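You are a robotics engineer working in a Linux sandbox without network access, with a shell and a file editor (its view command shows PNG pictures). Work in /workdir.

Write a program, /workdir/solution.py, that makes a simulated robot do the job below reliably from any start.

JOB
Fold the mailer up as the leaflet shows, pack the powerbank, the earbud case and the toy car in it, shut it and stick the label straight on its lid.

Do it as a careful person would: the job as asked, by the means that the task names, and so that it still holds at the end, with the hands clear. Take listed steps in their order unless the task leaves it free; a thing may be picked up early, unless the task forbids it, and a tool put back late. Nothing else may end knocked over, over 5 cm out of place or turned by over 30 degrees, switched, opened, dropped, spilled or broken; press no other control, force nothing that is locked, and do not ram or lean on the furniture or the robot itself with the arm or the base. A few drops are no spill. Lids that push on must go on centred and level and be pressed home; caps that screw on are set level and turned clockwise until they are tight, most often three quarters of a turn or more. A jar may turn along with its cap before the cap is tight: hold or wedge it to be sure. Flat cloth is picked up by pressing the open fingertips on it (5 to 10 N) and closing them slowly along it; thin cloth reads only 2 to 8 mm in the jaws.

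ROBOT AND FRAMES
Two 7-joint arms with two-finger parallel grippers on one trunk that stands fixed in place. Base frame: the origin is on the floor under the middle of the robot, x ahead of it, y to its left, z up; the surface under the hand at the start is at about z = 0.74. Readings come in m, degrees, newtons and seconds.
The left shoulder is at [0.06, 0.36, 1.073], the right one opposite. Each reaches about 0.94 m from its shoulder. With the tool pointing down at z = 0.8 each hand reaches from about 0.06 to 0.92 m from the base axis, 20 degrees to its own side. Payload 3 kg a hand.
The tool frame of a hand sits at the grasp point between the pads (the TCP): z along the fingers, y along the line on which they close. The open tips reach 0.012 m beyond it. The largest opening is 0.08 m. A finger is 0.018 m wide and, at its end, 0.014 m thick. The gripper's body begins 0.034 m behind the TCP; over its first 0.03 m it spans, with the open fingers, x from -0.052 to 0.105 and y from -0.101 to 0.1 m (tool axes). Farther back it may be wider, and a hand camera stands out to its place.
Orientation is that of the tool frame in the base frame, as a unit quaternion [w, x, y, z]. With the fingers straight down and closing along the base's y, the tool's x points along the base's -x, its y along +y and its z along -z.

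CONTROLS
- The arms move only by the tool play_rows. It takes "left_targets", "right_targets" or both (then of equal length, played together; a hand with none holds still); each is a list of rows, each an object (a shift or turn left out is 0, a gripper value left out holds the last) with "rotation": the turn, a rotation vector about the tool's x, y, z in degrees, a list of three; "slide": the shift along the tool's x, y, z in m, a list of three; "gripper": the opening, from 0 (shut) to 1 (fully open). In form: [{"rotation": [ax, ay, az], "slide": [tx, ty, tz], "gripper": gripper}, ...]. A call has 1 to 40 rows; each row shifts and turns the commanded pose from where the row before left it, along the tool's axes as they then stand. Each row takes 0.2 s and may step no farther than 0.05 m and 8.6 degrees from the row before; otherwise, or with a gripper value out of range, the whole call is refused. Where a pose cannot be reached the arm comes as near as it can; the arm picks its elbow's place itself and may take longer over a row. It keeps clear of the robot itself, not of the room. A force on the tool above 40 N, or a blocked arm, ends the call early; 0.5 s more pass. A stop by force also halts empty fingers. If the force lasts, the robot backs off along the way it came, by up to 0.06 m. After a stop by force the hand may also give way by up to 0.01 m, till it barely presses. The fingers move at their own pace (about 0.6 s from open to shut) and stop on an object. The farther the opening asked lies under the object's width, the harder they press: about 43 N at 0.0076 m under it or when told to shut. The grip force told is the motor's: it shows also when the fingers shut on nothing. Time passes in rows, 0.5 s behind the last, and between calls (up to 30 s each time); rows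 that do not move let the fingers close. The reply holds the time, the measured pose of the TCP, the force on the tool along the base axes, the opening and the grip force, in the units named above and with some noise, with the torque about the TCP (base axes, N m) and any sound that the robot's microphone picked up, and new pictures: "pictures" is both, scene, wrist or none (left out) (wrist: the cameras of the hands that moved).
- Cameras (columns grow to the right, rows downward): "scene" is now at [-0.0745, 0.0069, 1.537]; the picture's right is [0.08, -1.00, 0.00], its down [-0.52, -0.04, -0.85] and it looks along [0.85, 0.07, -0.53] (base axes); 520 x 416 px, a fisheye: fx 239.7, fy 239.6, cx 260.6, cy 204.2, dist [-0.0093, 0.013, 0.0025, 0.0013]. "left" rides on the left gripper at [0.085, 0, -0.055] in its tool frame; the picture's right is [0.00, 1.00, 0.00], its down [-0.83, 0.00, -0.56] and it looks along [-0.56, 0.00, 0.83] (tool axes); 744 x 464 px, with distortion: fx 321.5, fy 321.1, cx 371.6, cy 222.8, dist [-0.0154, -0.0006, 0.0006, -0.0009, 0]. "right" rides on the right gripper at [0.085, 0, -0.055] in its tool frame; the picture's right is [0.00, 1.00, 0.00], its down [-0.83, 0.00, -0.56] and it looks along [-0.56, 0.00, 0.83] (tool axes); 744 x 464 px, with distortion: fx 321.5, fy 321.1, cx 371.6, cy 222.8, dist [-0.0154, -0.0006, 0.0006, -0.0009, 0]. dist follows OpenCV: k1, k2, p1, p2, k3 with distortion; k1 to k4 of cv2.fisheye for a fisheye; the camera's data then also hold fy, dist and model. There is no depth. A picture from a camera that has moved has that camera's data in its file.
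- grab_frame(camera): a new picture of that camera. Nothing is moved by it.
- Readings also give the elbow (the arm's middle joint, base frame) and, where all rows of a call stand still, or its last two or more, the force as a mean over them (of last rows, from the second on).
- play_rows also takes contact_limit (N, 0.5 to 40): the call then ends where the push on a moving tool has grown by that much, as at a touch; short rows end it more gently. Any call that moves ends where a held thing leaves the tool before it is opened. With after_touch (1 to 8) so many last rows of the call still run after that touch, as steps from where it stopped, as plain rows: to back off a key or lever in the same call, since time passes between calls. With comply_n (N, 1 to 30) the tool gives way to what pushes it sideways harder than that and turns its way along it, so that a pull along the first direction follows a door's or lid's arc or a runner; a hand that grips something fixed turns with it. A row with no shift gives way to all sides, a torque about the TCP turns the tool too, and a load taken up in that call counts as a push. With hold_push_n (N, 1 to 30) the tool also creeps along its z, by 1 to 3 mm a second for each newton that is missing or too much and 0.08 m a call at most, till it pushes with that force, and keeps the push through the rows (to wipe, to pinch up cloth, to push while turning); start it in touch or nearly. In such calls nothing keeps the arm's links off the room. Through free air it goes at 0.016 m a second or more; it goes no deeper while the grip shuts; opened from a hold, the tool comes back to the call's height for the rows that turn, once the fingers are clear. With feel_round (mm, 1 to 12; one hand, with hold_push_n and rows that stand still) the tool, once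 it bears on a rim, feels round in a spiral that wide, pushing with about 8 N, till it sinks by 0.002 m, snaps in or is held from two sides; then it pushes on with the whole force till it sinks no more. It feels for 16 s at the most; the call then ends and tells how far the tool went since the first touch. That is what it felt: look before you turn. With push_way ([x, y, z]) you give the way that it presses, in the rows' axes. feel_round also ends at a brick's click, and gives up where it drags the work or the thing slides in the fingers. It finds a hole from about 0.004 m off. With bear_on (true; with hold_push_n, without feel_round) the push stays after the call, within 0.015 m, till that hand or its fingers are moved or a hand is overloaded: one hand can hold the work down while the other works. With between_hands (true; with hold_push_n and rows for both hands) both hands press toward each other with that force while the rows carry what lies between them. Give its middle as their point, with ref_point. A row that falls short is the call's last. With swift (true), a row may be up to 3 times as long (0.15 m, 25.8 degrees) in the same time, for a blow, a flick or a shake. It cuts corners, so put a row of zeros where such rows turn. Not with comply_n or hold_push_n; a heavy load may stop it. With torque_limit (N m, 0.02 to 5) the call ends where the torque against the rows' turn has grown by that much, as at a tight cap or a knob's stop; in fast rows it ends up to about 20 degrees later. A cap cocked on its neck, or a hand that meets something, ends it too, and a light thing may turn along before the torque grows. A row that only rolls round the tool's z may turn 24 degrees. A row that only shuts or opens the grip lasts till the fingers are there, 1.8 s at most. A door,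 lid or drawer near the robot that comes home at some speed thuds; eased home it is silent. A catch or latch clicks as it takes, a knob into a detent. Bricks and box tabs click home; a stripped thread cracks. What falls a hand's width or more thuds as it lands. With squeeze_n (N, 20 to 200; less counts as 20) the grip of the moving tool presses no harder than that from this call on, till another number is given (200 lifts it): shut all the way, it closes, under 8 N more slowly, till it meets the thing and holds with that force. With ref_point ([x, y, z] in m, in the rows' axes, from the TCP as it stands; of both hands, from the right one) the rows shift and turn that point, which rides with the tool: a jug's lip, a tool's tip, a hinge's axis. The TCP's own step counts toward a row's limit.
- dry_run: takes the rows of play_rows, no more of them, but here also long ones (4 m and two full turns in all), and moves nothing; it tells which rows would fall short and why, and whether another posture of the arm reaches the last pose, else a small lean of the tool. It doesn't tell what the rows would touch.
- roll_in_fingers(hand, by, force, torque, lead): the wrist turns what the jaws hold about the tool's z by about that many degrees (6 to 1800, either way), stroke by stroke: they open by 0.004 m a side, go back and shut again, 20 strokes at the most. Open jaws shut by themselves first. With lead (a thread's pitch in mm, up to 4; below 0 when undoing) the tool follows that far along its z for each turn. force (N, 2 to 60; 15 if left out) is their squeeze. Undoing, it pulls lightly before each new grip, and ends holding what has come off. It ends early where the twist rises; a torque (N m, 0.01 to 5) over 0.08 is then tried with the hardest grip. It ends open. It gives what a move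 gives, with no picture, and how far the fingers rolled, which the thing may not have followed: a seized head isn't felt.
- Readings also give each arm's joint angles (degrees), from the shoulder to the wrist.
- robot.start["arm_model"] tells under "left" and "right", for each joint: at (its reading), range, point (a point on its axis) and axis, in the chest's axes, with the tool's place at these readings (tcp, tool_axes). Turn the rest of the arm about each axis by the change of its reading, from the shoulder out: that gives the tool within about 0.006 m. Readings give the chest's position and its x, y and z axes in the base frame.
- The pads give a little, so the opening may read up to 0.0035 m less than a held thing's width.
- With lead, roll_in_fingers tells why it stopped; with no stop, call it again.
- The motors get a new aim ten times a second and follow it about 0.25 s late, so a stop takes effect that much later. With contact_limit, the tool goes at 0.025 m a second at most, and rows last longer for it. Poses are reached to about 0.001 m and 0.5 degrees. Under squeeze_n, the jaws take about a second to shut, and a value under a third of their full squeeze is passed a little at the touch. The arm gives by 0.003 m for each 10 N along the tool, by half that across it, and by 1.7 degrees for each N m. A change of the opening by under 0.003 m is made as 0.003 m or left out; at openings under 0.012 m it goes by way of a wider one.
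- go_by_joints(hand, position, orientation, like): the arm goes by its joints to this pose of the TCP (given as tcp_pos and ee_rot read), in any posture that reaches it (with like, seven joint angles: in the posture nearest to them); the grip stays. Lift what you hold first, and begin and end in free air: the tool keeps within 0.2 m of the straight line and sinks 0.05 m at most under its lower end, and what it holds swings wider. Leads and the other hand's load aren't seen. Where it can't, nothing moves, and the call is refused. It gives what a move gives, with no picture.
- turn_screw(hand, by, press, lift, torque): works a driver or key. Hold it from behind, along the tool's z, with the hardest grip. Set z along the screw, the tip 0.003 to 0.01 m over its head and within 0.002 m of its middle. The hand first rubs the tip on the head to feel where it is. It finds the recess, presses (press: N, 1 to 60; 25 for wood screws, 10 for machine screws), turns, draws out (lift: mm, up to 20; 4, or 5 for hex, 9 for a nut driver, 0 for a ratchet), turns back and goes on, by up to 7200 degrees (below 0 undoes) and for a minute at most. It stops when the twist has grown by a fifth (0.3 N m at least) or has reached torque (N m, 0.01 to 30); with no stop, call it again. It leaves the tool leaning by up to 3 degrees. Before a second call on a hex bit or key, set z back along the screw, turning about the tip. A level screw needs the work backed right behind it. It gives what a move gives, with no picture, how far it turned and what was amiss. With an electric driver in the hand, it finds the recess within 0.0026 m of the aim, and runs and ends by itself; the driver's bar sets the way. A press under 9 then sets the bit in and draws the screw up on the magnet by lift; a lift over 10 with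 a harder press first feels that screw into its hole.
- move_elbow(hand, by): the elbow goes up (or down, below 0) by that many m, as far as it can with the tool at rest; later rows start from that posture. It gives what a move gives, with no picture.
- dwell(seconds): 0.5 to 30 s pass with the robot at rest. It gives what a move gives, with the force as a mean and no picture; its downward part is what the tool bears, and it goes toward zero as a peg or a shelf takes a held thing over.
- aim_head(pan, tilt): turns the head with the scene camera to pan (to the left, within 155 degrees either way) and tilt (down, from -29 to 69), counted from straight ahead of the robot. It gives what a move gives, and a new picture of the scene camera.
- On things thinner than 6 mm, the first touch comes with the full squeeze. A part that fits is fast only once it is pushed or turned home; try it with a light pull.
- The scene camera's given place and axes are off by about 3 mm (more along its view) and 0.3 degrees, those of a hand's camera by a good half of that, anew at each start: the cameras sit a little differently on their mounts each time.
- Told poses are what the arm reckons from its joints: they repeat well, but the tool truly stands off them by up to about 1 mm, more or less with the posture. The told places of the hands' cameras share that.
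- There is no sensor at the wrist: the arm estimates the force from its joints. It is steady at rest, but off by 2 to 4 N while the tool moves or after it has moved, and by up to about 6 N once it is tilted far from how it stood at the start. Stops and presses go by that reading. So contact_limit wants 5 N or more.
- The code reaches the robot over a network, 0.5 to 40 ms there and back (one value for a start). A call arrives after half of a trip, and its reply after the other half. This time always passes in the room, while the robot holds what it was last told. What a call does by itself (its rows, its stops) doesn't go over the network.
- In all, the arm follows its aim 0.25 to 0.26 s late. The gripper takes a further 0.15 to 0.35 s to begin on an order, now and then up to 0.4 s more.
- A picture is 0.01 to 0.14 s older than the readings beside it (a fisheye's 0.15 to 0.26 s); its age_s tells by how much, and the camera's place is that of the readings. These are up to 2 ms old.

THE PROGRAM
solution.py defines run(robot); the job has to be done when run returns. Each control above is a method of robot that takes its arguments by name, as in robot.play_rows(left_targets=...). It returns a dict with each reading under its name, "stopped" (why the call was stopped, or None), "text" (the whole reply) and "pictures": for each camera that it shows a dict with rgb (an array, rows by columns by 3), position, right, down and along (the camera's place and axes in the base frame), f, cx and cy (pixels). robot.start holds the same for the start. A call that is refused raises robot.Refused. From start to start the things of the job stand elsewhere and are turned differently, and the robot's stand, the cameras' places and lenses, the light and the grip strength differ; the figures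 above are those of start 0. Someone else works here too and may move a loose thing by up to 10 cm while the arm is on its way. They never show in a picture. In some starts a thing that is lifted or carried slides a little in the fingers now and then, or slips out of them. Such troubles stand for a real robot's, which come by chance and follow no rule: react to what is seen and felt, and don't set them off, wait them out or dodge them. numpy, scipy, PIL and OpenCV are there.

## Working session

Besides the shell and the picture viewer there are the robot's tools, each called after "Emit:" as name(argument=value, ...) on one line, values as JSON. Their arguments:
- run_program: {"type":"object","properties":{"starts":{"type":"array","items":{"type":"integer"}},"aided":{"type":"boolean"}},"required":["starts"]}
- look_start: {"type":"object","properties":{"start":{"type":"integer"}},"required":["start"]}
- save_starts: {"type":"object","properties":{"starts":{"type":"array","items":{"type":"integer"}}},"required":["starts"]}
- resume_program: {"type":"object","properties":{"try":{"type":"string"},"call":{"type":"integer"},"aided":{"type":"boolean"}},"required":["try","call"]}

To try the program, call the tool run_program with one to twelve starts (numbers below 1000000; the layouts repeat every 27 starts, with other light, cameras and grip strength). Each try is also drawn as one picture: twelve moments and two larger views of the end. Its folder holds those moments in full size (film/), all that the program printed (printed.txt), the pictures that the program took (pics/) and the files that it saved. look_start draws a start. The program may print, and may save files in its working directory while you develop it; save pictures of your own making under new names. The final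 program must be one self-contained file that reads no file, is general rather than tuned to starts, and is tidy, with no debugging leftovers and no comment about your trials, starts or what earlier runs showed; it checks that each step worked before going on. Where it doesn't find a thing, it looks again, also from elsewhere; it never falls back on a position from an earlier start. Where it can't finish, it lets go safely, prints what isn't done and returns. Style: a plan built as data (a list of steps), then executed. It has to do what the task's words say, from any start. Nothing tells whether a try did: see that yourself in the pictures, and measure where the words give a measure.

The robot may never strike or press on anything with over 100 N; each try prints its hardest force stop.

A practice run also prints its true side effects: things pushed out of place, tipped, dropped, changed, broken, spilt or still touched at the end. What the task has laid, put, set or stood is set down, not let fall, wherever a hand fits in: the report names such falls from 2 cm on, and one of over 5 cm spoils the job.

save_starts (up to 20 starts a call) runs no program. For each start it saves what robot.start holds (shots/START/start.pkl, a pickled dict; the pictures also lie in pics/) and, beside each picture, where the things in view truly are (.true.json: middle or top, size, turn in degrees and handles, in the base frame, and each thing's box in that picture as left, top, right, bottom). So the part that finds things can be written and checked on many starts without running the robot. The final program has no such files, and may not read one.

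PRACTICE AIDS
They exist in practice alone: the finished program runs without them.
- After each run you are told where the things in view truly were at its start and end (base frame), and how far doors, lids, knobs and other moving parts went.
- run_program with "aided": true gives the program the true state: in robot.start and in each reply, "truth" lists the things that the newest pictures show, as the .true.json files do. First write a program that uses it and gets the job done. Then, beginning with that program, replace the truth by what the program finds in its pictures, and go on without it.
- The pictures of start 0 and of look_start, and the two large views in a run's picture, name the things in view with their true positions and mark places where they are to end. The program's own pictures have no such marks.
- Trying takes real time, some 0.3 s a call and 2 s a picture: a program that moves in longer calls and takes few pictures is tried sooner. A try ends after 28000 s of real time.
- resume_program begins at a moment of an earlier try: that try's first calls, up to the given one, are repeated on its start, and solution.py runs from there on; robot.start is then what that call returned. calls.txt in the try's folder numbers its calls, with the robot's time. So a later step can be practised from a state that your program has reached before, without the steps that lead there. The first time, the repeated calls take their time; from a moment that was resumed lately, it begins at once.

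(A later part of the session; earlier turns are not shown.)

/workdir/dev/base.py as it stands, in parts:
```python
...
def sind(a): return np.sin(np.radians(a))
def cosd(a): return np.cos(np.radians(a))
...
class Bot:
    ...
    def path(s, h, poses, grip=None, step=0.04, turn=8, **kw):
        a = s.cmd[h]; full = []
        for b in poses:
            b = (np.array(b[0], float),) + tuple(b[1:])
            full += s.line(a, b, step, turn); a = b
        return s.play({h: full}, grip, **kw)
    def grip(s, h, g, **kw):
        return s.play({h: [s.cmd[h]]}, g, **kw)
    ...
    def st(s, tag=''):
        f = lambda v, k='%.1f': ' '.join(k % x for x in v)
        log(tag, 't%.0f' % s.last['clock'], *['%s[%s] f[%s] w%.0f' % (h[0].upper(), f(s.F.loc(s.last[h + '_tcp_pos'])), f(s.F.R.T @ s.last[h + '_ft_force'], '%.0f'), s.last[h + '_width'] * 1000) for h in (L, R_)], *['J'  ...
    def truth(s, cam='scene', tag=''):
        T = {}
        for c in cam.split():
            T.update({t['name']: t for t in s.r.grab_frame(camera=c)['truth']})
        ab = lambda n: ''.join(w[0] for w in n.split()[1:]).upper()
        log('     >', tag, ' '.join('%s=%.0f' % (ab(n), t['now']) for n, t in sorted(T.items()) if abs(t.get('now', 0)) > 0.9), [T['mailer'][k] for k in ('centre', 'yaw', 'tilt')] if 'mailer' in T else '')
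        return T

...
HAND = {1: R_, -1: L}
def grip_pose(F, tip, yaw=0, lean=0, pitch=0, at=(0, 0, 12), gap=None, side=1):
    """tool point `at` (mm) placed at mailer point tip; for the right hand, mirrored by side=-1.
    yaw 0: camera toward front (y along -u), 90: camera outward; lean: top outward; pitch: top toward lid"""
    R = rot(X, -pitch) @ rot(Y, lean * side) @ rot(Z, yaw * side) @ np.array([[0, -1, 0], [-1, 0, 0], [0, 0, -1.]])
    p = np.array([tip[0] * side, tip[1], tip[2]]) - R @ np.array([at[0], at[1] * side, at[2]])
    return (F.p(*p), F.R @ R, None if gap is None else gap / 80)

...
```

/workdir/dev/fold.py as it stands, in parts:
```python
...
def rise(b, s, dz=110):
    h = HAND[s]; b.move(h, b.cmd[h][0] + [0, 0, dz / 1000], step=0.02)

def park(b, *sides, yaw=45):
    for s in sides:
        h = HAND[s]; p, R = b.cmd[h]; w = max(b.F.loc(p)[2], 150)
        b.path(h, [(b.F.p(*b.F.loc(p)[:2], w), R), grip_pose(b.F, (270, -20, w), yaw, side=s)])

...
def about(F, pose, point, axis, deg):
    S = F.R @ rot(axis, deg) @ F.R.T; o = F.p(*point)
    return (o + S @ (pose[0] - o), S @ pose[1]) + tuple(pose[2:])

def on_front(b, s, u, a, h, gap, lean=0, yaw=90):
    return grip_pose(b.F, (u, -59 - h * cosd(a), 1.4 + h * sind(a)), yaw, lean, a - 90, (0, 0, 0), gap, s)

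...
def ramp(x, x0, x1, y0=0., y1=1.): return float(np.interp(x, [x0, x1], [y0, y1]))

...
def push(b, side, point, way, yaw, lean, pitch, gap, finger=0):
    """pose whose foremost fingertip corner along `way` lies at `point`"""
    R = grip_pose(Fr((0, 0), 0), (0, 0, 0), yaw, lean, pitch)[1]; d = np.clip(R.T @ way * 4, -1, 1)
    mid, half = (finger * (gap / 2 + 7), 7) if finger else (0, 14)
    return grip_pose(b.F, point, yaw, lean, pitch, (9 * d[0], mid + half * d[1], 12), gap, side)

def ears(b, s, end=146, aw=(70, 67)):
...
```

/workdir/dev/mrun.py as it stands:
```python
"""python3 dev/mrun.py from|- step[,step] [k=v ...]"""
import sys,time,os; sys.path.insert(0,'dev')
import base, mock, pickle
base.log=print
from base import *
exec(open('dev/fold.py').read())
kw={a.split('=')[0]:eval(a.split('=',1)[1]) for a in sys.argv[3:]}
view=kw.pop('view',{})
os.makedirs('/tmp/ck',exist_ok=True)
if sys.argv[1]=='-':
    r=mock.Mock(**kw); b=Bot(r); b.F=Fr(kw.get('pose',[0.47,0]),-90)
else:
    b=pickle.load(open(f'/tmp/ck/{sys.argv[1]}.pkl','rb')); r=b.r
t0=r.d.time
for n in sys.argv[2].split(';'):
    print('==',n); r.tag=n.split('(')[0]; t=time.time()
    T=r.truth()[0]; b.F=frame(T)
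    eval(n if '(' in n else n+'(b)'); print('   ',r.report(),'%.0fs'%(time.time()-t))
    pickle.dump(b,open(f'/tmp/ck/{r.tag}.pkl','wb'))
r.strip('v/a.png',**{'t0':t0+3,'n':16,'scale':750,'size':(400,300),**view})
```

Emit:
resume_program(try="runs/025_start25", call=70, aided=true)

```text
start 25: the program ran to its end; ended at 235 s after 66 calls; force stops 0; side effects: none; picture: runs/027_start25/film.png
truly, at the start (base frame, m): mailer middle [0.426, 0.036, 0.741], turned -91.0 degrees; powerbank middle [0.518, 0.45, 0.75], turned 143.0 degrees; mailer inside top [0.43, 0.036, 0.743], turned -91.0 degrees; earbud case middle [0.543, 0.284, 0.751], turned 46.0 degrees; toy car middle [0.377, 0.463, 0.752], turned 3.0 degrees; label middle [0.57, -0.261, 0.815], turned -58.0 degrees; mailer lid middle [0.605, 0.033, 0.741], turned to -0.0 degrees (shut 90.0, open 0.0); mailer back wall middle [0.516, 0.035, 0.741], turned to -0.0 degrees (shut 90.0, open 0.0); mailer right lid wing middle [0.604, -0.082, 0.741], turned to 0.0 degrees (shut 90.0, open 0.0); mailer right back ear middle [0.513, -0.092, 0.741], turned to 0.0 degrees (shut 90.0, open 0.0); mailer tuck flap middle [0.691, 0.032, 0.741], turned to -0.0 degrees (shut 90.0, open 0.0); mailer left lid wing middle [0.608, 0.148, 0.741], turned to 0.0 degrees (shut 90.0, open 0.0); mailer left back ear middle [0.517, 0.161, 0.741], turned to 0.0 degrees (shut 90.0, open 0.0); mailer right outer wall middle [0.424, -0.099, 0.741], turned to -0.0 degrees (shut 90.0, open 0.0); mailer right wall top middle [0.423, -0.134, 0.741], turned to 0.0 degrees (shut 90.0, open 0.0); label feeder middle [0.604, -0.24, 0.777], turned -58.0 degrees
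truly, at the end (base frame, m): mailer middle [0.441, 0.03, 0.742], turned -90.0 degrees; powerbank middle [0.518, 0.45, 0.75], turned 143.0 degrees; mailer inside top [0.445, 0.03, 0.743], turned -90.0 degrees; earbud case middle [0.543, 0.284, 0.751], turned 46.0 degrees; toy car middle [0.377, 0.463, 0.752], turned 3.0 degrees; label middle [0.57, -0.261, 0.815], turned -58.0 degrees; mailer right inner wall middle [0.441, -0.174, 0.741], turned to 0.2 degrees (shut 90.0, open 0.0); mailer right wall top middle [0.441, -0.14, 0.742], turned to -0.3 degrees (shut 90.0, open 0.0); mailer right front ear middle [0.395, -0.077, 0.779], turned to 74.9 degrees (shut 90.0, open 0.0); mailer right back ear middle [0.496, -0.077, 0.781], turned to 73.3 degrees (shut 90.0, open 0.0); mailer right outer wall middle [0.441, -0.105, 0.742], turned to 0.0 degrees (shut 90.0, open 0.0); mailer right lid wing middle [0.568, -0.085, 0.842], turned to 0.0 degrees (shut 90.0, open 0.0); mailer left inner wall middle [0.441, 0.234, 0.742], turned to 0.3 degrees (shut 90.0, open 0.0); mailer left wall top middle [0.441, 0.2, 0.742], turned to -0.3 degrees (shut 90.0, open 0.0); label feeder middle [0.604, -0.24, 0.777], turned -58.0 degrees; mailer left front ear middle [0.394, 0.137, 0.779], turned to 75.3 degrees (shut 90.0, open 0.0)
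truly, parts that move: mailer lid turns from 90 (shut) to 0 (open) degrees: -0 at the start, -0 to 1.1 on the way, -0 at the end; mailer back wall turns from 90 (shut) to 0 (open) degrees: -0 at the start, -0 to 67.3 on the way, 56 at the end; mailer right lid wing turns from 90 (shut) to 0 (open) degrees: 0 at the start, 0 to 0 on the way, 0 at the end; mailer right back ear turns from 90 (shut) to 0 (open) degrees: 0 at the start, -1.4 to 144.2 on the way, 73.3 at the end; mailer tuck flap turns from 90 (shut) to 0 (open) degrees: -0 at the start, -0 to 0.8 on the way, 0.7 at the end; mailer left lid wing turns from 90 (shut) to 0 (open) degrees: 0 at the start, 0 to 0.3 on the way, 0.2 at the end; mailer left back ear turns from 90 (shut) to 0 (open) degrees: 0 at the start, -1.3 to 145.4 on the way, 73.9 at the end; mailer right outer wall turns from 90 (shut) to 0 (open) degrees: -0 at the start, -0 to 0.1 on the way, 0 at the end
```

```bash
cd /workdir && ./last 200
```

```text
/workdir/runs/027_start25
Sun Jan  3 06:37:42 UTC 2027
== shift(b,.425,.11)
     >  LBE=-1 RBE=-1 [[0.429, 0.037, 0.741], -91.0, 0]
     >  LBE=-1 [[0.425, 0.109, 0.742], -90.0, 0]
== ears(b,1)
     >  LBE=-1 [[0.425, 0.109, 0.742], -90.0, 0]
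hold t147 L[-190.3 0.8 14.9] f[-1 -4 23] w74 R[268.3 -20.5 162.7] f[-1 -1 -0] w40 Jl[131 -31 -137 150 -75 21 -26] Jr[-19 -11 52 156 16 32 -26]
 t158 L[-190.2 0.9 14.9] f[-1 -4 23] w74 R[26.5 35.7 44.9] f[0 -2 -1] w80 Jl[131 -31 -137 150 -75 21 -27] Jr[53 34 -5 118 17 24 34]
     >  BW=56 FW=71 LBE=-1 LFE=-1 RBE=144 [[0.425, 0.109, 0.741], -90.0, 0]
     >  BW=56 FW=71 LBE=-1 LFE=-1 RBE=73 [[0.425, 0.109, 0.742], -90.0, 0]
 t174 L[-190.2 1.0 14.9] f[-1 -3 23] w74 R[81.3 -34.9 35.0] f[2 0 2] w0 Jl[131 -31 -137 150 -75 21 -26] Jr[46 28 8 134 71 9 -17]
     >  FW=70 LBE=-1 LFE=-1 RBE=73 RFE=148 [[0.425, 0.109, 0.742], -90.0, 0]
     >  LBE=-1 LFE=-1 RBE=73 RFE=75 [[0.425, 0.109, 0.742], -90.0, 0]
     >  LBE=-1 LFE=-1 RBE=73 RFE=75 [[0.425, 0.109, 0.742], -90.0, 0]
== shift(b,.44,.03)
     >  LBE=-1 LFE=-1 RBE=73 RFE=75 [[0.425, 0.109, 0.742], -90.0, 0]
     >  LBE=-1 LFE=-1 RFE=75 [[0.441, 0.03, 0.742], -90.0, 0]
== ears(b,-1)
     >  LBE=-1 LFE=-1 RFE=75 [[0.441, 0.03, 0.742], -90.0, 0]
hold t200 L[-269.5 -16.2 117.8] f[1 -0 -1] w74 R[189.7 1.5 15.2] f[3 -7 18] w74 Jl[88 -18 -87 159 -42 28 -51] Jr[35 24 -5 147 12 9 -71]
 t211 L[-26.7 35.6 45.4] f[0 -1 1] w80 R[189.3 1.7 15.2] f[1 -4 18] w74 Jl[161 -41 -132 131 -56 29 72] Jr[34 24 -4 147 12 9 -72]
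     >  BW=56 FW=70 LBE=145 RBE=73 RFE=75 [[0.44, 0.03, 0.742], -90.0, 0]
     >  BW=56 FW=70 LBE=74 LFE=-1 RBE=73 RFE=75 [[0.441, 0.03, 0.742], -90.0, 0]
 t228 L[-82.3 -35.1 34.6] f[1 3 2] w0 R[189.2 1.9 15.2] f[0 -4 16] w74 Jl[164 -30 -145 153 -30 -4 45] Jr[35 24 -5 147 12 9 -71]
     >  BW=56 FW=70 LBE=74 LFE=149 RBE=73 RFE=75 [[0.442, 0.03, 0.742], -90.0, 0]
     >  LBE=74 LFE=75 RBE=73 RFE=75 [[0.442, 0.03, 0.742], -90.0, 0]
     >  LFE=75 RBE=73 RFE=75 [[0.441, 0.03, 0.742], -90.0, 0]
```

```bash
cd /workdir
cat >> dev/fold.py <<'E'

def side_point(al, rho, r):
    d = lambda a: np.array([cosd(a), 0, sind(a)])
    n = d(al + rho + 90)
    return np.array([103, 0, 1.4]) + 63 * d(al) + 7 * d(al + rho / 2) + r * d(al + rho) - 1.4 * n, n

def side1(b, s, a=70):
    h, o = HAND[s], HAND[-s]
    P = lambda a, h, gap: on_front(b, -s, 82, a, h, gap, 8)
    b.path(o, [P(a, 130, 30), P(a, 85, 30)]); b.path(o, [P(a, 52, 30)], step=.01); b.grip(o, 0)
    b.path(o, [P(x, 52, 0) for x in range(a, 89, 3)] + [about(b.F, P(88, 52, 0), (-103 * s, 0, 1.4), Y, -s * f) for f in range(0, 10, 2)]); b.st(); b.truth()
    H = lambda al, rho=0, out=0: grip_pose(b.F, side_point(al, rho, 61)[0] + out * X, -90, 45, 0, (9, 47, -5), 80, s)
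    b.path(h, [grip_pose(b.F, (270, -30, 130), 0, 10, side=s), H(45, 0, 70), H(13, 0, 30)]); b.path(h, [H(13)], step=.01)
    b.path(o, [about(b.F, P(88, 51, 0), (-103 * s, 0, 1.4), Y, -s * f) for f in range(7, -1, -1)]); b.st(); b.truth()
    G = lambda al, rho, r: push(b, s, *side_point(al, rho, r), ramp(al, 45, 88, -90, 0), ramp(al, 45, 90, 45, 14) - ramp(rho, 12, 80, 0, 14), 0, 80, 1)
    b.path(h, [H(x, ramp(x, 13, 30, 0, 12)) for x in range(13, 36, 3)] + [G(x, 12, 45) for x in range(39, 91, 3)], step=.008); b.st(); b.truth('scene ' + h)

def side2(b, s):
    h = HAND[s]
    G = lambda al, rho, r: push(b, s, *side_point(al, rho, r), 0, 14 - ramp(rho, 12, 80, 0, 14), 0, 80, 1)
    b.path(h, [G(91, x, ramp(x, 12, 80, 45, 53) - ramp(x, 80, 90, 0, 7)) for x in range(15, 91, 5)], step=.008); b.st(); b.truth('scene ' + h)
    def Q(rho):
        p = side_point(90, rho, 39)[0]; gap = min(80, ramp(rho, 100, 125, 137, 105) - p[0])
        return grip_pose(b.F, p, 0, at=(0, gap / 2, 12), gap=gap, side=s)
    for lo in range(90, 180, 15):
        b.path(h, [Q(lo + k) for k in (3, 6, 9, 12, 15)]); b.st(lo + 15); b.truth('scene ' + h)

def side3(b, s):
    h, o = HAND[s], HAND[-s]
    b.grip(h, .2); b.truth(); b.grip(h, .5); b.truth(); rise(b, s); b.truth('scene ' + h); park(b, s)
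    b.grip(o, .5); rise(b, -s); b.truth('scene ' + o)
E
python3 dev/mrun.py ears "shift(b,.425,.11);side1(b,1);side2(b,1);side3(b,1)" "view=dict(t0=245,el=15,az=0,scale=1000,at=(70,0,70),hide=['front wall'])" 2>&1 | cut -c1-400
```

```text
== shift(b,.425,.11)
     >  BW=67 FW=74 LBE=82 LFE=85 RBE=82 RFE=85 [[0.4248, 0.1099, 0.7414], -90.1, 0]
    R.tip|front wall:11.4 peak {'l': 0, 'r': 5}
    {'lim': (12, 'lJ4=162@225.0'), 'arm': (0.087, 'wrist-l6@233.4'), 'err': (0, 'r@235.4')} gap 0 L.body-R.body@233.4 1s
== side1(b,1)
 t243 L[-89.3 -60.8 55.9] f[0 -0 0] w2 R[269.9 -19.3 162.0] f[0 0 0] w40
     >  BW=67 FW=88 LBE=82 LFE=85 LOW=6 RBE=82 RFE=85 [[0.4247, 0.1114, 0.754], -90.2, 7]
 t251 L[-86.7 -61.5 54.7] f[-21 -3 6] w2 R[238.5 -46.6 21.4] f[17 2 3] w80
     >  BW=67 FW=88 LBE=82 LFE=85 RBE=82 RFE=85 RIW=9 RWT=8 [[0.4246, 0.1167, 0.7423], -89.5, 1]
 t258 L[-82.1 -60.8 52.6] f[-0 0 1] w2 R[149.6 0.0 114.2] f[0 0 0] w80
     >  BW=67 FW=88 LBE=82 LFE=85 RBE=82 RFE=85 RIW=19 ROW=10 [[0.4251, 0.1122, 0.7414], -89.9, 0]
    L.tip|front wall:15.6 R.tip|right inner wall:17.2 peak {'l': 24, 'r': 17}
    {'lim': (0, 'lJ1=-164@241.2'), 'arm': (0.126, 'block-body@257.6'), 'err': (144, 'l@241.6')} gap 100 L.body-R.body@257.2 3s
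== side2(b,1)
 t261 L[-80.0 -60.8 52.6] f[-0 0 1] w2 R[97.4 -0.0 81.8] f[0 0 0] w80
     >  BW=67 FW=88 LBE=82 LFE=85 RBE=82 RFE=85 RIW=19 ROW=10 [[0.4251, 0.1122, 0.7414], -89.9, 0]
105 t263 L[-80.0 -60.8 52.5] f[-0 0 1] w2 R[95.0 -0.0 71.9] f[0 0 0] w71
     >  BW=67 FW=88 LBE=82 LFE=85 RBE=82 RFE=85 RIW=19 ROW=10 [[0.4251, 0.1121, 0.7414], -90.0, 0]
120 t264 L[-80.0 -60.8 52.5] f[-0 0 0] w2 R[86.9 -0.0 61.6] f[0 0 0] w49
     >  BW=67 FW=88 LBE=82 LFE=85 RBE=82 RFE=85 RIW=19 ROW=10 [[0.4251, 0.1121, 0.7414], -90.0, 0]
135 t266 L[-80.0 -60.8 52.5] f[-0 0 0] w2 R[86.5 -0.0 52.5] f[0 -0 0] w37
     >  BW=67 FW=88 LBE=82 LFE=85 RBE=82 RFE=86 RIW=19 ROW=10 [[0.425, 0.1121, 0.7414], -90.0, 0]
150 t267 L[-80.0 -60.8 52.5] f[-0 0 0] w2 R[90.3 -0.0 45.1] f[0 -0 0] w29
     >  BW=67 FW=88 LBE=82 LFE=85 RBE=82 RFE=86 RIW=19 ROW=10 [[0.425, 0.1121, 0.7414], -90.0, 0]
165 t269 L[-80.0 -60.8 52.5] f[-0 0 0] w2 R[94.8 -0.0 40.0] f[0 -0 0] w20
     >  BW=67 FW=88 LBE=82 LFE=85 RBE=82 RFE=86 RIW=19 ROW=10 [[0.425, 0.1121, 0.7414], -90.0, 0]
180 t270 L[-80.0 -60.8 52.5] f[-0 0 0] w2 R[99.8 -0.0 37.4] f[0 -0 0] w10
     >  BW=67 FW=88 LBE=82 LFE=85 RBE=82 RFE=86 RIW=19 ROW=10 [[0.425, 0.1121, 0.7414], -90.0, 0]
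    L.tip|front wall:12.5 R.tip|right front ear:0.1 peak {'l': 1, 'r': 0}
    {'lim': (2, 'lJ6=-31@257.8'), 'arm': (0.032, 'body-body@265.0'), 'err': (0, 'r@270.2')} gap 0 L.body-R.fing0@264.2 2s
== side3(b,1)
     >  BW=67 FW=88 LBE=82 LFE=85 RBE=82 RFE=85 RIW=19 ROW=10 [[0.425, 0.1121, 0.7414], -90.0, 0]
     >  BW=67 FW=88 LBE=82 LFE=85 RBE=82 RFE=85 RIW=19 ROW=10 [[0.425, 0.1121, 0.7414], -90.0, 0]
     >  BW=67 FW=88 LBE=82 LFE=85 RBE=82 RFE=85 RIW=19 ROW=10 [[0.425, 0.1121, 0.7414], -90.0, 0]
     >  BW=67 FW=74 LBE=82 LFE=85 RBE=82 RFE=85 RIW=19 ROW=10 [[0.4314, 0.1114, 0.7414], -91.5, 0]
    L.tip|front wall:12.1 peak {'l': 1, 'r': 0}
    {'lim': (0, 'lJ6=-33@277.0'), 'arm': (0.047, 'body-body@272.2'), 'err': (13, 'l@277.8')} gap 38 L.block-R.body@271.8 0s
```

View /workdir/v/a.png

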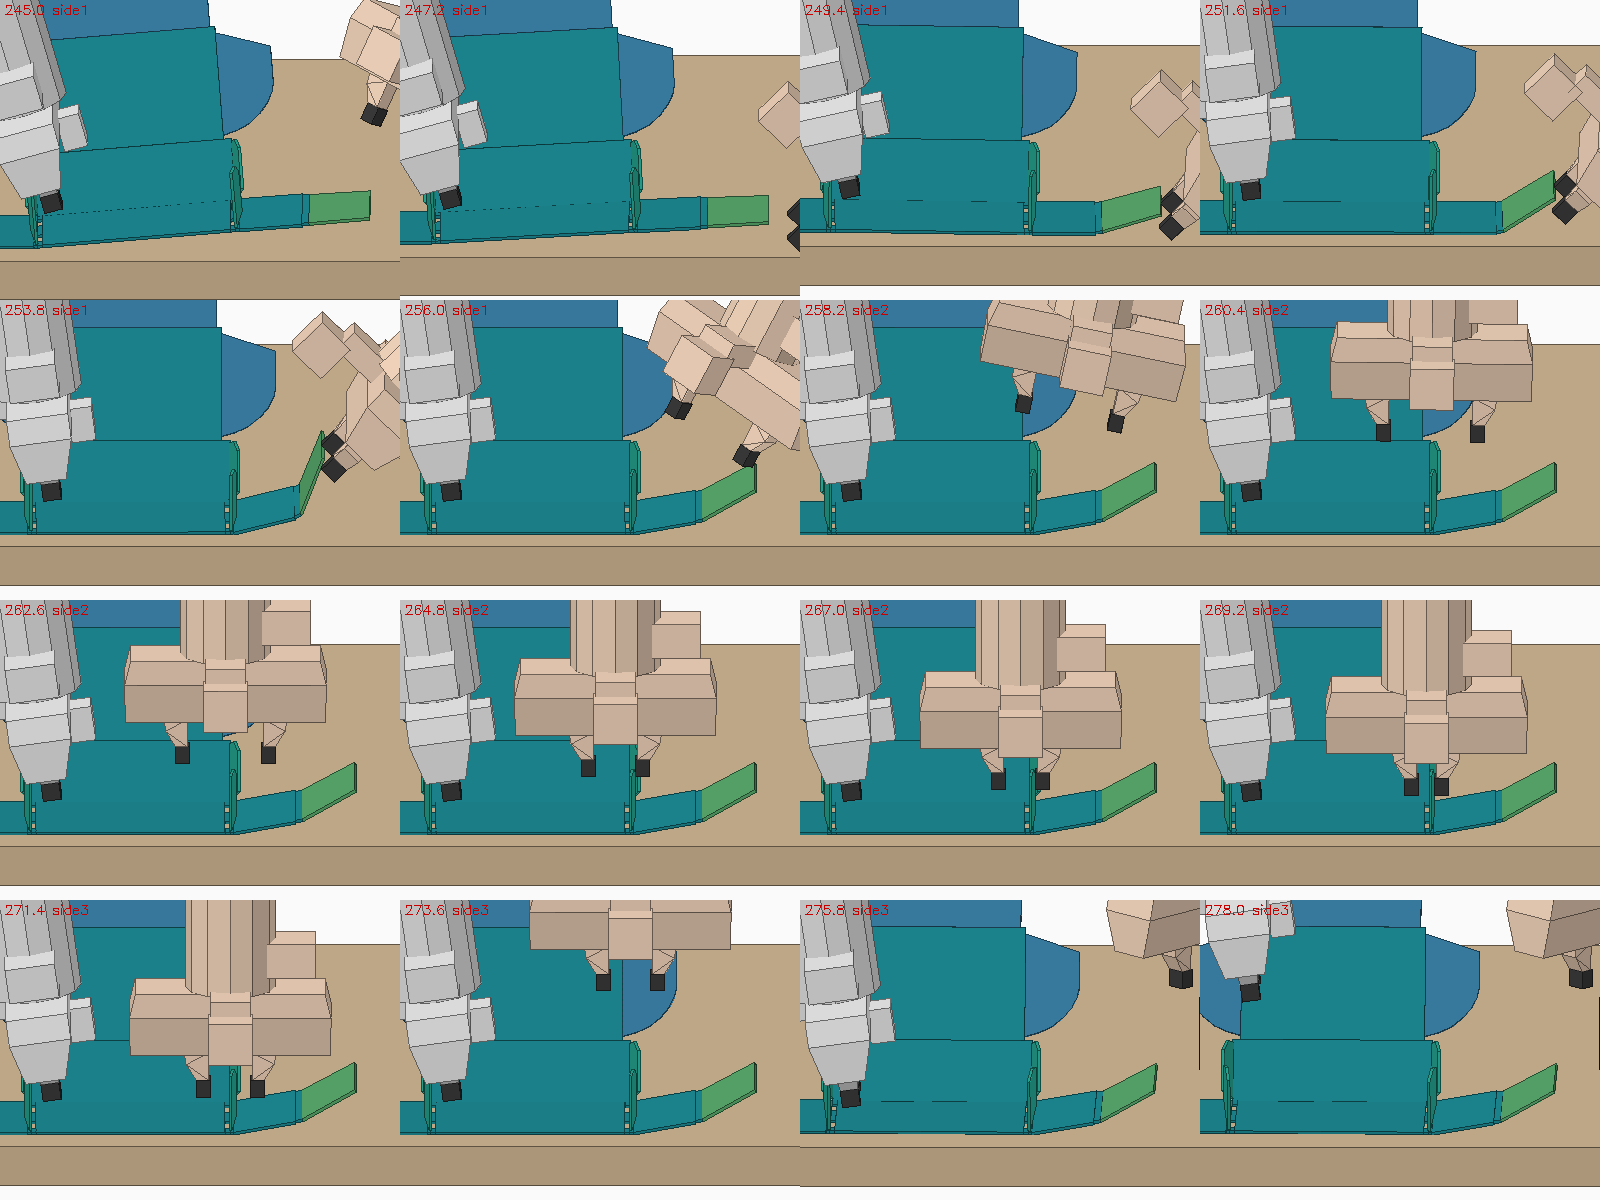

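```bash
cd /workdir && python3 - <<'E'
s=open('dev/fold.py').read()
i=s.index('def side1'); j=s.index('def side3')
s=s[:i]+'''def side1(b, s, a=70):
    h, o = HAND[s], HAND[-s]
    P = lambda a, h, gap: on_front(b, -s, 24, a, h, gap)
    H = lambda al, rho=0, out=0: grip_pose(b.F, side_point(al, rho, 61)[0] + out * X, -90, 45, 0, (9, 47, -5), 80, s)
    b.path(h, [grip_pose(b.F, (270, -30, 130), 0, 10, side=s), H(45, 0, 70), H(14, 0, 28)])
    b.path(o, [P(a, 130, 30), P(a, 85, 30)]); b.path(o, [P(a, 52, 30)], step=.01); b.grip(o, 0)
    b.path(o, [P(x, 52, 0) for x in range(a, 89, 3)] + [about(b.F, P(88, 52, 0), (-103 * s, 0, 1.4), Y, -s * f) for f in range(0, 10, 2)]); b.st(); b.truth()
    b.path(h, [H(14)], step=.01)
    b.path(o, [about(b.F, P(88, 51, 0), (-103 * s, 0, 1.4), Y, -s * f) for f in range(7, -1, -1)]); b.st(); b.truth()
    G = lambda al, rho, r: push(b, s, *side_point(al, rho, r), ramp(al, 45, 88, -90, 0), ramp(al, 45, 90, 45, 14), 0, 80, 1)
    b.path(h, [H(x, ramp(x, 13, 30, 0, 12)) for x in range(14, 36, 3)] + [G(x, 12, 45) for x in range(39, 88, 3)], step=.008); b.st(); b.truth('scene ' + h)
    b.path(h, [G(x, ramp(x, 40, 87, 0, 12), 45) for x in range(84, 35, -4)], step=.012); b.st(); b.truth()
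    b.path(o, [P(x, 52, 0) for x in range(88, a - 1, -3)]); b.grip(o, 30 / 80); b.path(o, [P(a, 85, 30)]); b.truth()

def side2(b, s, a=70):
    h, o = HAND[s], HAND[-s]
    P = lambda a, h, gap: on_front(b, -s, 84, a, h, gap, 6)
    b.path(o, [P(a, 85, 30)]); b.path(o, [P(a, 52, 30)], step=.01); b.grip(o, 0)
    b.path(o, [P(x, 51, 0) for x in range(a, 89, 3)])
    G = lambda al, rho, r: push(b, s, *side_point(al, rho, r), ramp(al, 45, 88, -90, 0), ramp(al, 45, 90, 45, 14) - ramp(rho, 12, 80, 0, 14), 0, 80, 1)
    b.path(h, [G(x, ramp(x, 40, 87, 0, 12), 45) for x in range(39, 91, 3)], step=.008); b.st(); b.truth()
    b.path(h, [G(91, x, ramp(x, 12, 80, 45, 53) - ramp(x, 80, 90, 0, 7)) for x in range(15, 91, 5)], step=.008); b.st(); b.truth('scene ' + h)
    def Q(rho):
        p = side_point(90, rho, 39)[0]; gap = min(80, ramp(rho, 100, 125, 137, 105) - p[0])
        return grip_pose(b.F, p, 0, at=(0, gap / 2, 12), gap=gap, side=s)
    for lo in range(90, 180, 15):
        b.path(h, [Q(lo + k) for k in (3, 6, 9, 12, 15)]); b.st(lo + 15); b.truth('scene ' + h)

'''+s[j:]
open('dev/fold.py','w').write(s)
E
python3 dev/mrun.py shift "side1(b,1);side2(b,1);side3(b,1)" "view=dict(t0=245,el=15,az=0,scale=1000,at=(70,0,70),hide=['front wall'])" 2>&1 | cut -c1-400;  dev/mk "shift(b,.425,.11);side1(b,1);side2(b,1);side3(b,1)"
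```

```text
== side1(b,1)
 t247 L[-31.9 -60.8 64.0] f[0 -0 0] w2 R[261.3 -47.0 21.8] f[0 0 0] w80
     >  BW=67 FW=87 LBE=82 LFE=85 LOW=6 RBE=82 RFE=85 [[0.4248, 0.1117, 0.7546], -90.2, 7]
 t250 L[-24.6 -60.8 53.3] f[-3 -0 3] w2 R[233.6 -47.0 21.8] f[1 0 -0] w80
     >  BW=67 FW=88 LBE=82 LFE=85 RBE=82 RFE=85 RIW=5 ROW=8 RWT=5 [[0.4249, 0.1106, 0.7414], -89.9, 0]
 t257 L[-24.2 -61.0 52.9] f[-1 -1 2] w2 R[155.8 -0.7 112.7] f[1 0 0] w80
     >  BW=66 FW=88 LBE=82 LFE=85 RBE=88 RFE=90 RIW=6 ROW=86 RWT=7 [[0.4245, 0.1102, 0.7414], -90.2, 0]
 t262 L[-24.1 -60.8 52.7] f[-1 0 1] w2 R[211.7 -47.0 70.0] f[0 0 0] w80
     >  BW=67 FW=88 LBE=82 LFE=85 RBE=82 RFE=85 ROW=41 [[0.425, 0.1105, 0.7414], -89.9, 0]
     >  BW=67 FW=74 LBE=82 LFE=85 RBE=82 RFE=85 ROW=41 [[0.4245, 0.1103, 0.7414], -90.1, 0]
    L.tip|front wall:13.7 R.tip|right inner wall:2.4 peak {'l': 5, 'r': 3}
    {'lim': (2, 'lJ4=172@240.8'), 'arm': (0.065, 'l7-body@256.8'), 'err': (0, 'r@265.2')} gap 60 L.link7-R.body@256.8 3s
== side2(b,1)
 t274 L[-84.1 -60.9 53.0] f[-1 -1 2] w2 R[149.9 0.2 114.4] f[1 1 0] w80
     >  BW=66 FW=88 LBE=82 LFE=85 RBE=90 RFE=90 RIW=6 ROW=90 RWT=7 [[0.424, 0.1101, 0.7414], -90.3, 0]
 t278 L[-84.3 -60.9 52.8] f[-1 -0 1] w2 R[97.5 -0.0 82.6] f[0 -0 2] w80
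     >  BW=67 FW=88 LBE=82 LFE=85 RBE=95 RFE=90 RIW=28 ROW=89 RWT=62 [[0.4247, 0.1109, 0.7414], -89.9, 0]
105 t280 L[-84.3 -60.9 52.7] f[-1 -0 1] w2 R[95.1 -0.0 73.1] f[0 -0 4] w71
     >  BW=67 FW=88 LBE=82 LFE=85 RBE=92 RFE=90 RIW=40 ROW=87 RWT=64 [[0.4247, 0.1109, 0.7414], -89.9, 0]
120 t281 L[-83.9 -60.8 52.7] f[1 0 1] w2 R[87.0 -0.0 62.9] f[0 -0 4] w49
     >  BW=67 FW=88 LBE=82 LFE=85 RBE=90 RFE=90 RIW=59 ROW=87 RWT=60 [[0.4247, 0.1104, 0.7414], -90.0, 0]
135 t283 L[-83.8 -60.7 52.7] f[1 0 1] w2 R[86.7 -0.0 54.3] f[1 -0 5] w37
     >  BW=68 FW=88 LBE=82 LFE=85 RBE=93 RFE=90 RIW=79 ROW=89 RWT=55 [[0.4246, 0.1102, 0.7414], -90.1, 0]
150 t284 L[-83.9 -60.7 52.6] f[1 0 1] w2 R[90.6 -0.0 47.6] f[2 -0 8] w30
     >  BW=68 FW=88 LBE=82 LFE=85 RBE=90 RFE=90 RIW=97 ROW=89 RWT=50 [[0.4246, 0.1102, 0.7414], -90.1, 0]
165 t286 L[-84.0 -60.8 52.6] f[-0 0 1] w2 R[94.8 -0.0 42.7] f[-0 -0 8] w21
     >  BW=68 FW=88 LBE=82 LFE=85 RBE=89 RFE=90 RIW=112 ROW=88 RWT=50 [[0.4246, 0.1104, 0.7414], -90.1, 0]
180 t287 L[-83.9 -60.8 52.6] f[0 0 1] w2 R[99.1 -0.0 39.2] f[-3 -0 6] w11
     >  BW=69 FW=88 LBE=82 LFE=85 RBE=90 RFE=90 RIW=123 ROW=89 RWT=53 [[0.4246, 0.1103, 0.7414], -90.1, 0]
    L.tip|front wall:12.8 R.tip|right inner wall:3.9 R.tip|right outer wall:5.5 peak {'l': 4, 'r': 10}
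    {'lim': (13, 'lJ6=-20@269.8'), 'arm': (0.034, 'body-body@281.8'), 'err': (0, 'r@287.0')} gap 0 L.body-R.body@287.0 3s
== side3(b,1)
     >  BW=69 FW=88 LBE=82 LFE=85 RBE=89 RFE=90 RIW=118 ROW=89 RWT=52 [[0.4246, 0.1094, 0.7414], -90.2, 0]
     >  BW=70 FW=88 LBE=82 LFE=85 RBE=89 RFE=90 RIW=108 ROW=88 RWT=48 [[0.4246, 0.1094, 0.7414], -90.2, 0]
     >  BW=67 FW=88 LBE=82 LFE=85 RBE=81 RFE=85 RIW=63 ROW=43 RWT=30 [[0.4244, 0.1102, 0.7414], -90.1, 0]
     >  BW=67 FW=74 LBE=82 LFE=85 RBE=82 RFE=85 RIW=63 ROW=43 RWT=30 [[0.4309, 0.1092, 0.7414], -91.6, 0]
    L.tip|front wall:13.9 R.tip|right outer wall:0.3 R.tip|right inner wall:6.5 peak {'l': 7, 'r': 9}
    {'lim': (0, 'lJ6=-33@294.4'), 'arm': (0.031, 'wrist-body@290.0'), 'err': (1, 'l@294.8')} gap 0 L.body-R.body@288.0 1s
```

Emit:
resume_program(try="runs/027_start25", call=136, aided=true)

```text
start 25: the program ran to its end; ended at 317 s after 69 calls; force stops 1, the hardest at 43 N; side effects: none; picture: runs/028_start25/film.png
truly, at the start (base frame, m): mailer middle [0.426, 0.036, 0.741], turned -91.0 degrees; powerbank middle [0.518, 0.45, 0.75], turned 143.0 degrees; mailer inside top [0.43, 0.036, 0.743], turned -91.0 degrees; earbud case middle [0.543, 0.284, 0.751], turned 46.0 degrees; toy car middle [0.377, 0.463, 0.752], turned 3.0 degrees; label middle [0.57, -0.261, 0.815], turned -58.0 degrees; mailer lid middle [0.605, 0.033, 0.741], turned to -0.0 degrees (shut 90.0, open 0.0); mailer back wall middle [0.516, 0.035, 0.741], turned to -0.0 degrees (shut 90.0, open 0.0); mailer right lid wing middle [0.604, -0.082, 0.741], turned to 0.0 degrees (shut 90.0, open 0.0); mailer right back ear middle [0.513, -0.092, 0.741], turned to 0.0 degrees (shut 90.0, open 0.0); mailer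 tuck flap middle [0.691, 0.032, 0.741], turned to -0.0 degrees (shut 90.0, open 0.0); mailer left lid wing middle [0.608, 0.148, 0.741], turned to 0.0 degrees (shut 90.0, open 0.0); mailer left back ear middle [0.517, 0.161, 0.741], turned to 0.0 degrees (shut 90.0, open 0.0); mailer right outer wall middle [0.424, -0.099, 0.741], turned to -0.0 degrees (shut 90.0, open 0.0); mailer right wall top middle [0.423, -0.134, 0.741], turned to 0.0 degrees (shut 90.0, open 0.0); label feeder middle [0.604, -0.24, 0.777], turned -58.0 degrees
truly, at the end (base frame, m): mailer middle [0.429, 0.11, 0.741], turned -90.0 degrees; powerbank middle [0.518, 0.45, 0.75], turned 143.0 degrees; mailer inside top [0.433, 0.11, 0.743], turned -90.0 degrees; earbud case middle [0.543, 0.284, 0.751], turned 46.0 degrees; toy car middle [0.377, 0.463, 0.752], turned 3.0 degrees; label middle [0.57, -0.261, 0.815], turned -58.0 degrees; mailer left front ear middle [0.385, 0.217, 0.778], turned to 75.2 degrees (shut 90.0, open 0.0); mailer front wall middle [0.36, 0.11, 0.771], turned to 71.7 degrees (shut 90.0, open 0.0); mailer left back ear middle [0.48, 0.217, 0.78], turned to 73.7 degrees (shut 90.0, open 0.0); mailer left outer wall middle [0.429, 0.245, 0.742], turned to 0.6 degrees (shut 90.0, open 0.0); mailer right inner wall middle [0.429, -0.014, 0.818], turned to 63.7 degrees (shut 90.0, open 0.0); mailer right wall top middle [0.429, -0.035, 0.793], turned to 21.2 degrees (shut 90.0, open 0.0); mailer left lid wing middle [0.545, 0.225, 0.848], turned to 0.2 degrees (shut 90.0, open 0.0); mailer left wall top middle [0.429, 0.28, 0.742], turned to 0.1 degrees (shut 90.0, open 0.0); mailer lid middle [0.545, 0.11, 0.848], turned to -0.3 degrees (shut 90.0, open 0.0); mailer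 back wall middle [0.503, 0.11, 0.769], turned to 62.0 degrees (shut 90.0, open 0.0)
truly, parts that move: mailer lid turns from 90 (shut) to 0 (open) degrees: -0 at the start, -0.3 to 1.1 on the way, -0.3 at the end; mailer back wall turns from 90 (shut) to 0 (open) degrees: -0 at the start, -0 to 67.3 on the way, 62 at the end; mailer right lid wing turns from 90 (shut) to 0 (open) degrees: 0 at the start, 0 to 0 on the way, 0 at the end; mailer right back ear turns from 90 (shut) to 0 (open) degrees: 0 at the start, -1.4 to 144.2 on the way, 73.4 at the end; mailer tuck flap turns from 90 (shut) to 0 (open) degrees: -0 at the start, -0 to 0.8 on the way, 0.7 at the end; mailer left lid wing turns from 90 (shut) to 0 (open) degrees: 0 at the start, 0 to 0.3 on the way, 0.2 at the end; mailer left back ear turns from 90 (shut) to 0 (open) degrees: 0 at the start, -1.3 to 145.4 on the way, 73.7 at the end; mailer right outer wall turns from 90 (shut) to 0 (open) degrees: -0 at the start, -0 to 90.5 on the way, 50.8 at the end
```

```bash
cd /workdir && ./last 200
```

```text
/workdir/runs/028_start25
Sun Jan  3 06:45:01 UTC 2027
== shift(b,.425,.11)
     >  LFE=75 RBE=73 RFE=75 [[0.441, 0.03, 0.742], -90.0, 0]
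     >  LBE=74 LFE=75 RBE=73 RFE=75 [[0.426, 0.11, 0.742], -90.0, 0]
== side1(b,1)
     >  LBE=74 LFE=75 RBE=73 RFE=75 [[0.426, 0.11, 0.742], -90.0, 0]
 t260 L[-32.4 -60.6 62.7] f[1 -1 1] w3 R[261.1 -47.2 21.5] f[-0 1 0] w80 Jl[60 27 -39 139 -119 -26 58] Jr[43 22 -20 151 107 50 13]
     >  BW=56 FW=87 LBE=74 LFE=75 LOW=8 RBE=73 RFE=75 [[0.427, 0.112, 0.756], -90.0, 8]
 t263 L[-24.6 -59.5 52.3] f[-1 -0 3] w3 R[233.3 -47.3 21.9] f[2 -1 0] w80 Jl[73 36 -47 133 -126 -31 74] Jr[45 23 -17 150 110 48 14]
     >  BW=56 FW=88 LBE=74 LFE=75 RBE=73 RFE=75 RIW=4 ROW=9 RWT=5 [[0.428, 0.111, 0.741], -90.0, 0]
 t270 L[-24.8 -59.7 52.3] f[-2 -1 3] w3 R[154.9 -0.8 112.0] f[1 0 -1] w80 Jl[74 36 -47 132 -126 -31 74] Jr[61 12 -18 144 50 20 -0]
     >  BW=57 FW=88 LBE=74 LFE=75 RBE=88 RFE=89 RIW=6 ROW=87 RWT=6 [[0.427, 0.111, 0.742], -90.0, 0]
 t274 L[-24.7 -59.6 52.2] f[-1 -1 4] w3 R[211.6 -46.5 70.0] f[1 -1 0] w80 Jl[74 36 -47 132 -126 -31 74] Jr[46 14 -15 152 105 42 22]
     >  BW=57 FW=88 LBE=74 LFE=75 RBE=73 RFE=83 RIW=1 ROW=40 RWT=1 [[0.427, 0.111, 0.741], -90.0, 0]
     >  BW=57 FW=70 LBE=74 LFE=75 RBE=73 RFE=75 RIW=1 ROW=40 RWT=1 [[0.427, 0.11, 0.741], -90.0, 0]
== side2(b,1)
     >  BW=57 FW=70 LBE=74 LFE=75 RBE=73 RFE=75 RIW=1 ROW=40 RWT=1 [[0.427, 0.11, 0.741], -90.0, 0]
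 t289 L[-84.6 -59.4 51.7] f[1 -0 -1] w3 R[149.4 0.7 113.9] f[1 -0 -1] w80 Jl[28 23 -9 137 -151 -18 82] Jr[63 13 -19 143 43 21 4]
     >  FW=88 LBE=74 LFE=75 RBE=90 RFE=90 RIW=5 ROW=90 RWT=6 [[0.428, 0.111, 0.742], -90.0, 0]
 t292 L[-84.9 -59.4 51.6] f[0 -0 -2] w3 R[97.1 0.2 83.6] f[2 -1 5] w80 Jl[28 23 -9 137 -151 -18 82] Jr[73 24 -26 132 22 28 30]
     >  FW=87 LBE=74 LFE=75 RBE=96 RFE=90 RIW=55 ROW=90 RWT=35 [[0.429, 0.112, 0.742], -90.0, 0]
105 t294 L[-84.5 -59.2 51.6] f[-1 1 -1] w3 R[93.6 0.6 76.5] f[4 -2 10] w71 Jl[28 23 -9 137 -151 -18 82] Jr[72 25 -24 131 24 27 28]
     >  FW=87 LBE=74 LFE=75 RBE=94 RFE=90 RIW=77 ROW=90 RWT=23 [[0.43, 0.111, 0.741], -90.0, 0]
120 t296 L[-84.3 -59.3 51.6] f[1 1 -1] w3 R[84.5 0.6 69.0] f[2 -2 15] w49 Jl[28 23 -9 137 -151 -18 82] Jr[72 27 -23 130 24 26 29]
     >  BW=60 FW=87 LBE=74 LFE=75 RBE=92 RFE=91 RIW=99 ROW=90 RWT=12 [[0.43, 0.111, 0.741], -90.0, 0]
135 t297 L[-84.2 -59.3 51.5] f[4 1 -1] w3 R[83.0 0.9 61.4] f[1 -4 18] w42 Jl[28 23 -9 137 -151 -18 82] Jr[71 28 -22 129 25 26 28]
     >  BW=60 FW=87 LBE=74 LFE=75 RBE=90 RFE=90 RIW=105 ROW=90 RWT=15 [[0.43, 0.111, 0.741], -90.0, 0]
150 t299 L[-84.2 -59.4 51.5] f[2 1 -1] w3 R[83.6 1.2 59.4] f[-2 -6 31] w40 Jl[28 23 -9 137 -151 -17 82] Jr[72 28 -23 129 27 26 26]
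     >  BW=61 FW=87 LBE=74 LFE=75 RBE=90 RFE=90 RIW=107 ROW=90 RWT=16 [[0.43, 0.111, 0.741], -90.0, 0]
165 t301 L[-84.2 -59.4 51.5] f[4 1 -2] w3 R[83.7 1.2 58.2] f[-10 -6 37] w40 Jl[28 23 -9 137 -151 -17 82] Jr[71 28 -22 130 28 25 26]
     >  BW=62 FW=87 LBE=74 LFE=75 RBE=90 RFE=90 RIW=107 ROW=90 RWT=17 [[0.43, 0.111, 0.741], -90.0, 0]
  ! ['stopped in row 3 (right hand): the force on the tool passed its limit at 43 N (the readings are from after the stop); the commanded pose is now the measured one']
180 t302 L[-84.5 -59.6 51.5] f[-0 0 0] w3 R[83.3 2.0 60.6] f[1 -0 3] w50 Jl[28 23 -9 137 -151 -17 82] Jr[70 28 -22 130 29 24 25]
     >  BW=62 FW=87 LBE=74 LFE=75 RBE=90 RFE=90 RIW=101 ROW=90 RWT=19 [[0.429, 0.111, 0.741], -90.0, 0]
== side3(b,1)
     >  BW=62 FW=87 LBE=74 LFE=75 RBE=90 RFE=90 RIW=101 ROW=90 RWT=19 [[0.429, 0.111, 0.742], -90.0, 0]
     >  BW=62 FW=87 LBE=74 LFE=75 RBE=90 RFE=90 RIW=108 ROW=90 RWT=15 [[0.429, 0.111, 0.741], -90.0, 0]
     >  BW=62 FW=87 LBE=74 LFE=75 RBE=90 RFE=90 RIW=100 ROW=89 RWT=20 [[0.429, 0.11, 0.742], -90.0, 0]
     >  FW=87 LBE=74 LFE=75 LOW=1 RBE=73 RFE=84 RIW=64 ROW=51 RWT=21 [[0.429, 0.11, 0.743], -90.0, 1]
     >  BW=62 FW=72 LBE=74 LFE=75 RIW=64 RWT=21 [[0.429, 0.11, 0.741], -90.0, 0]
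```

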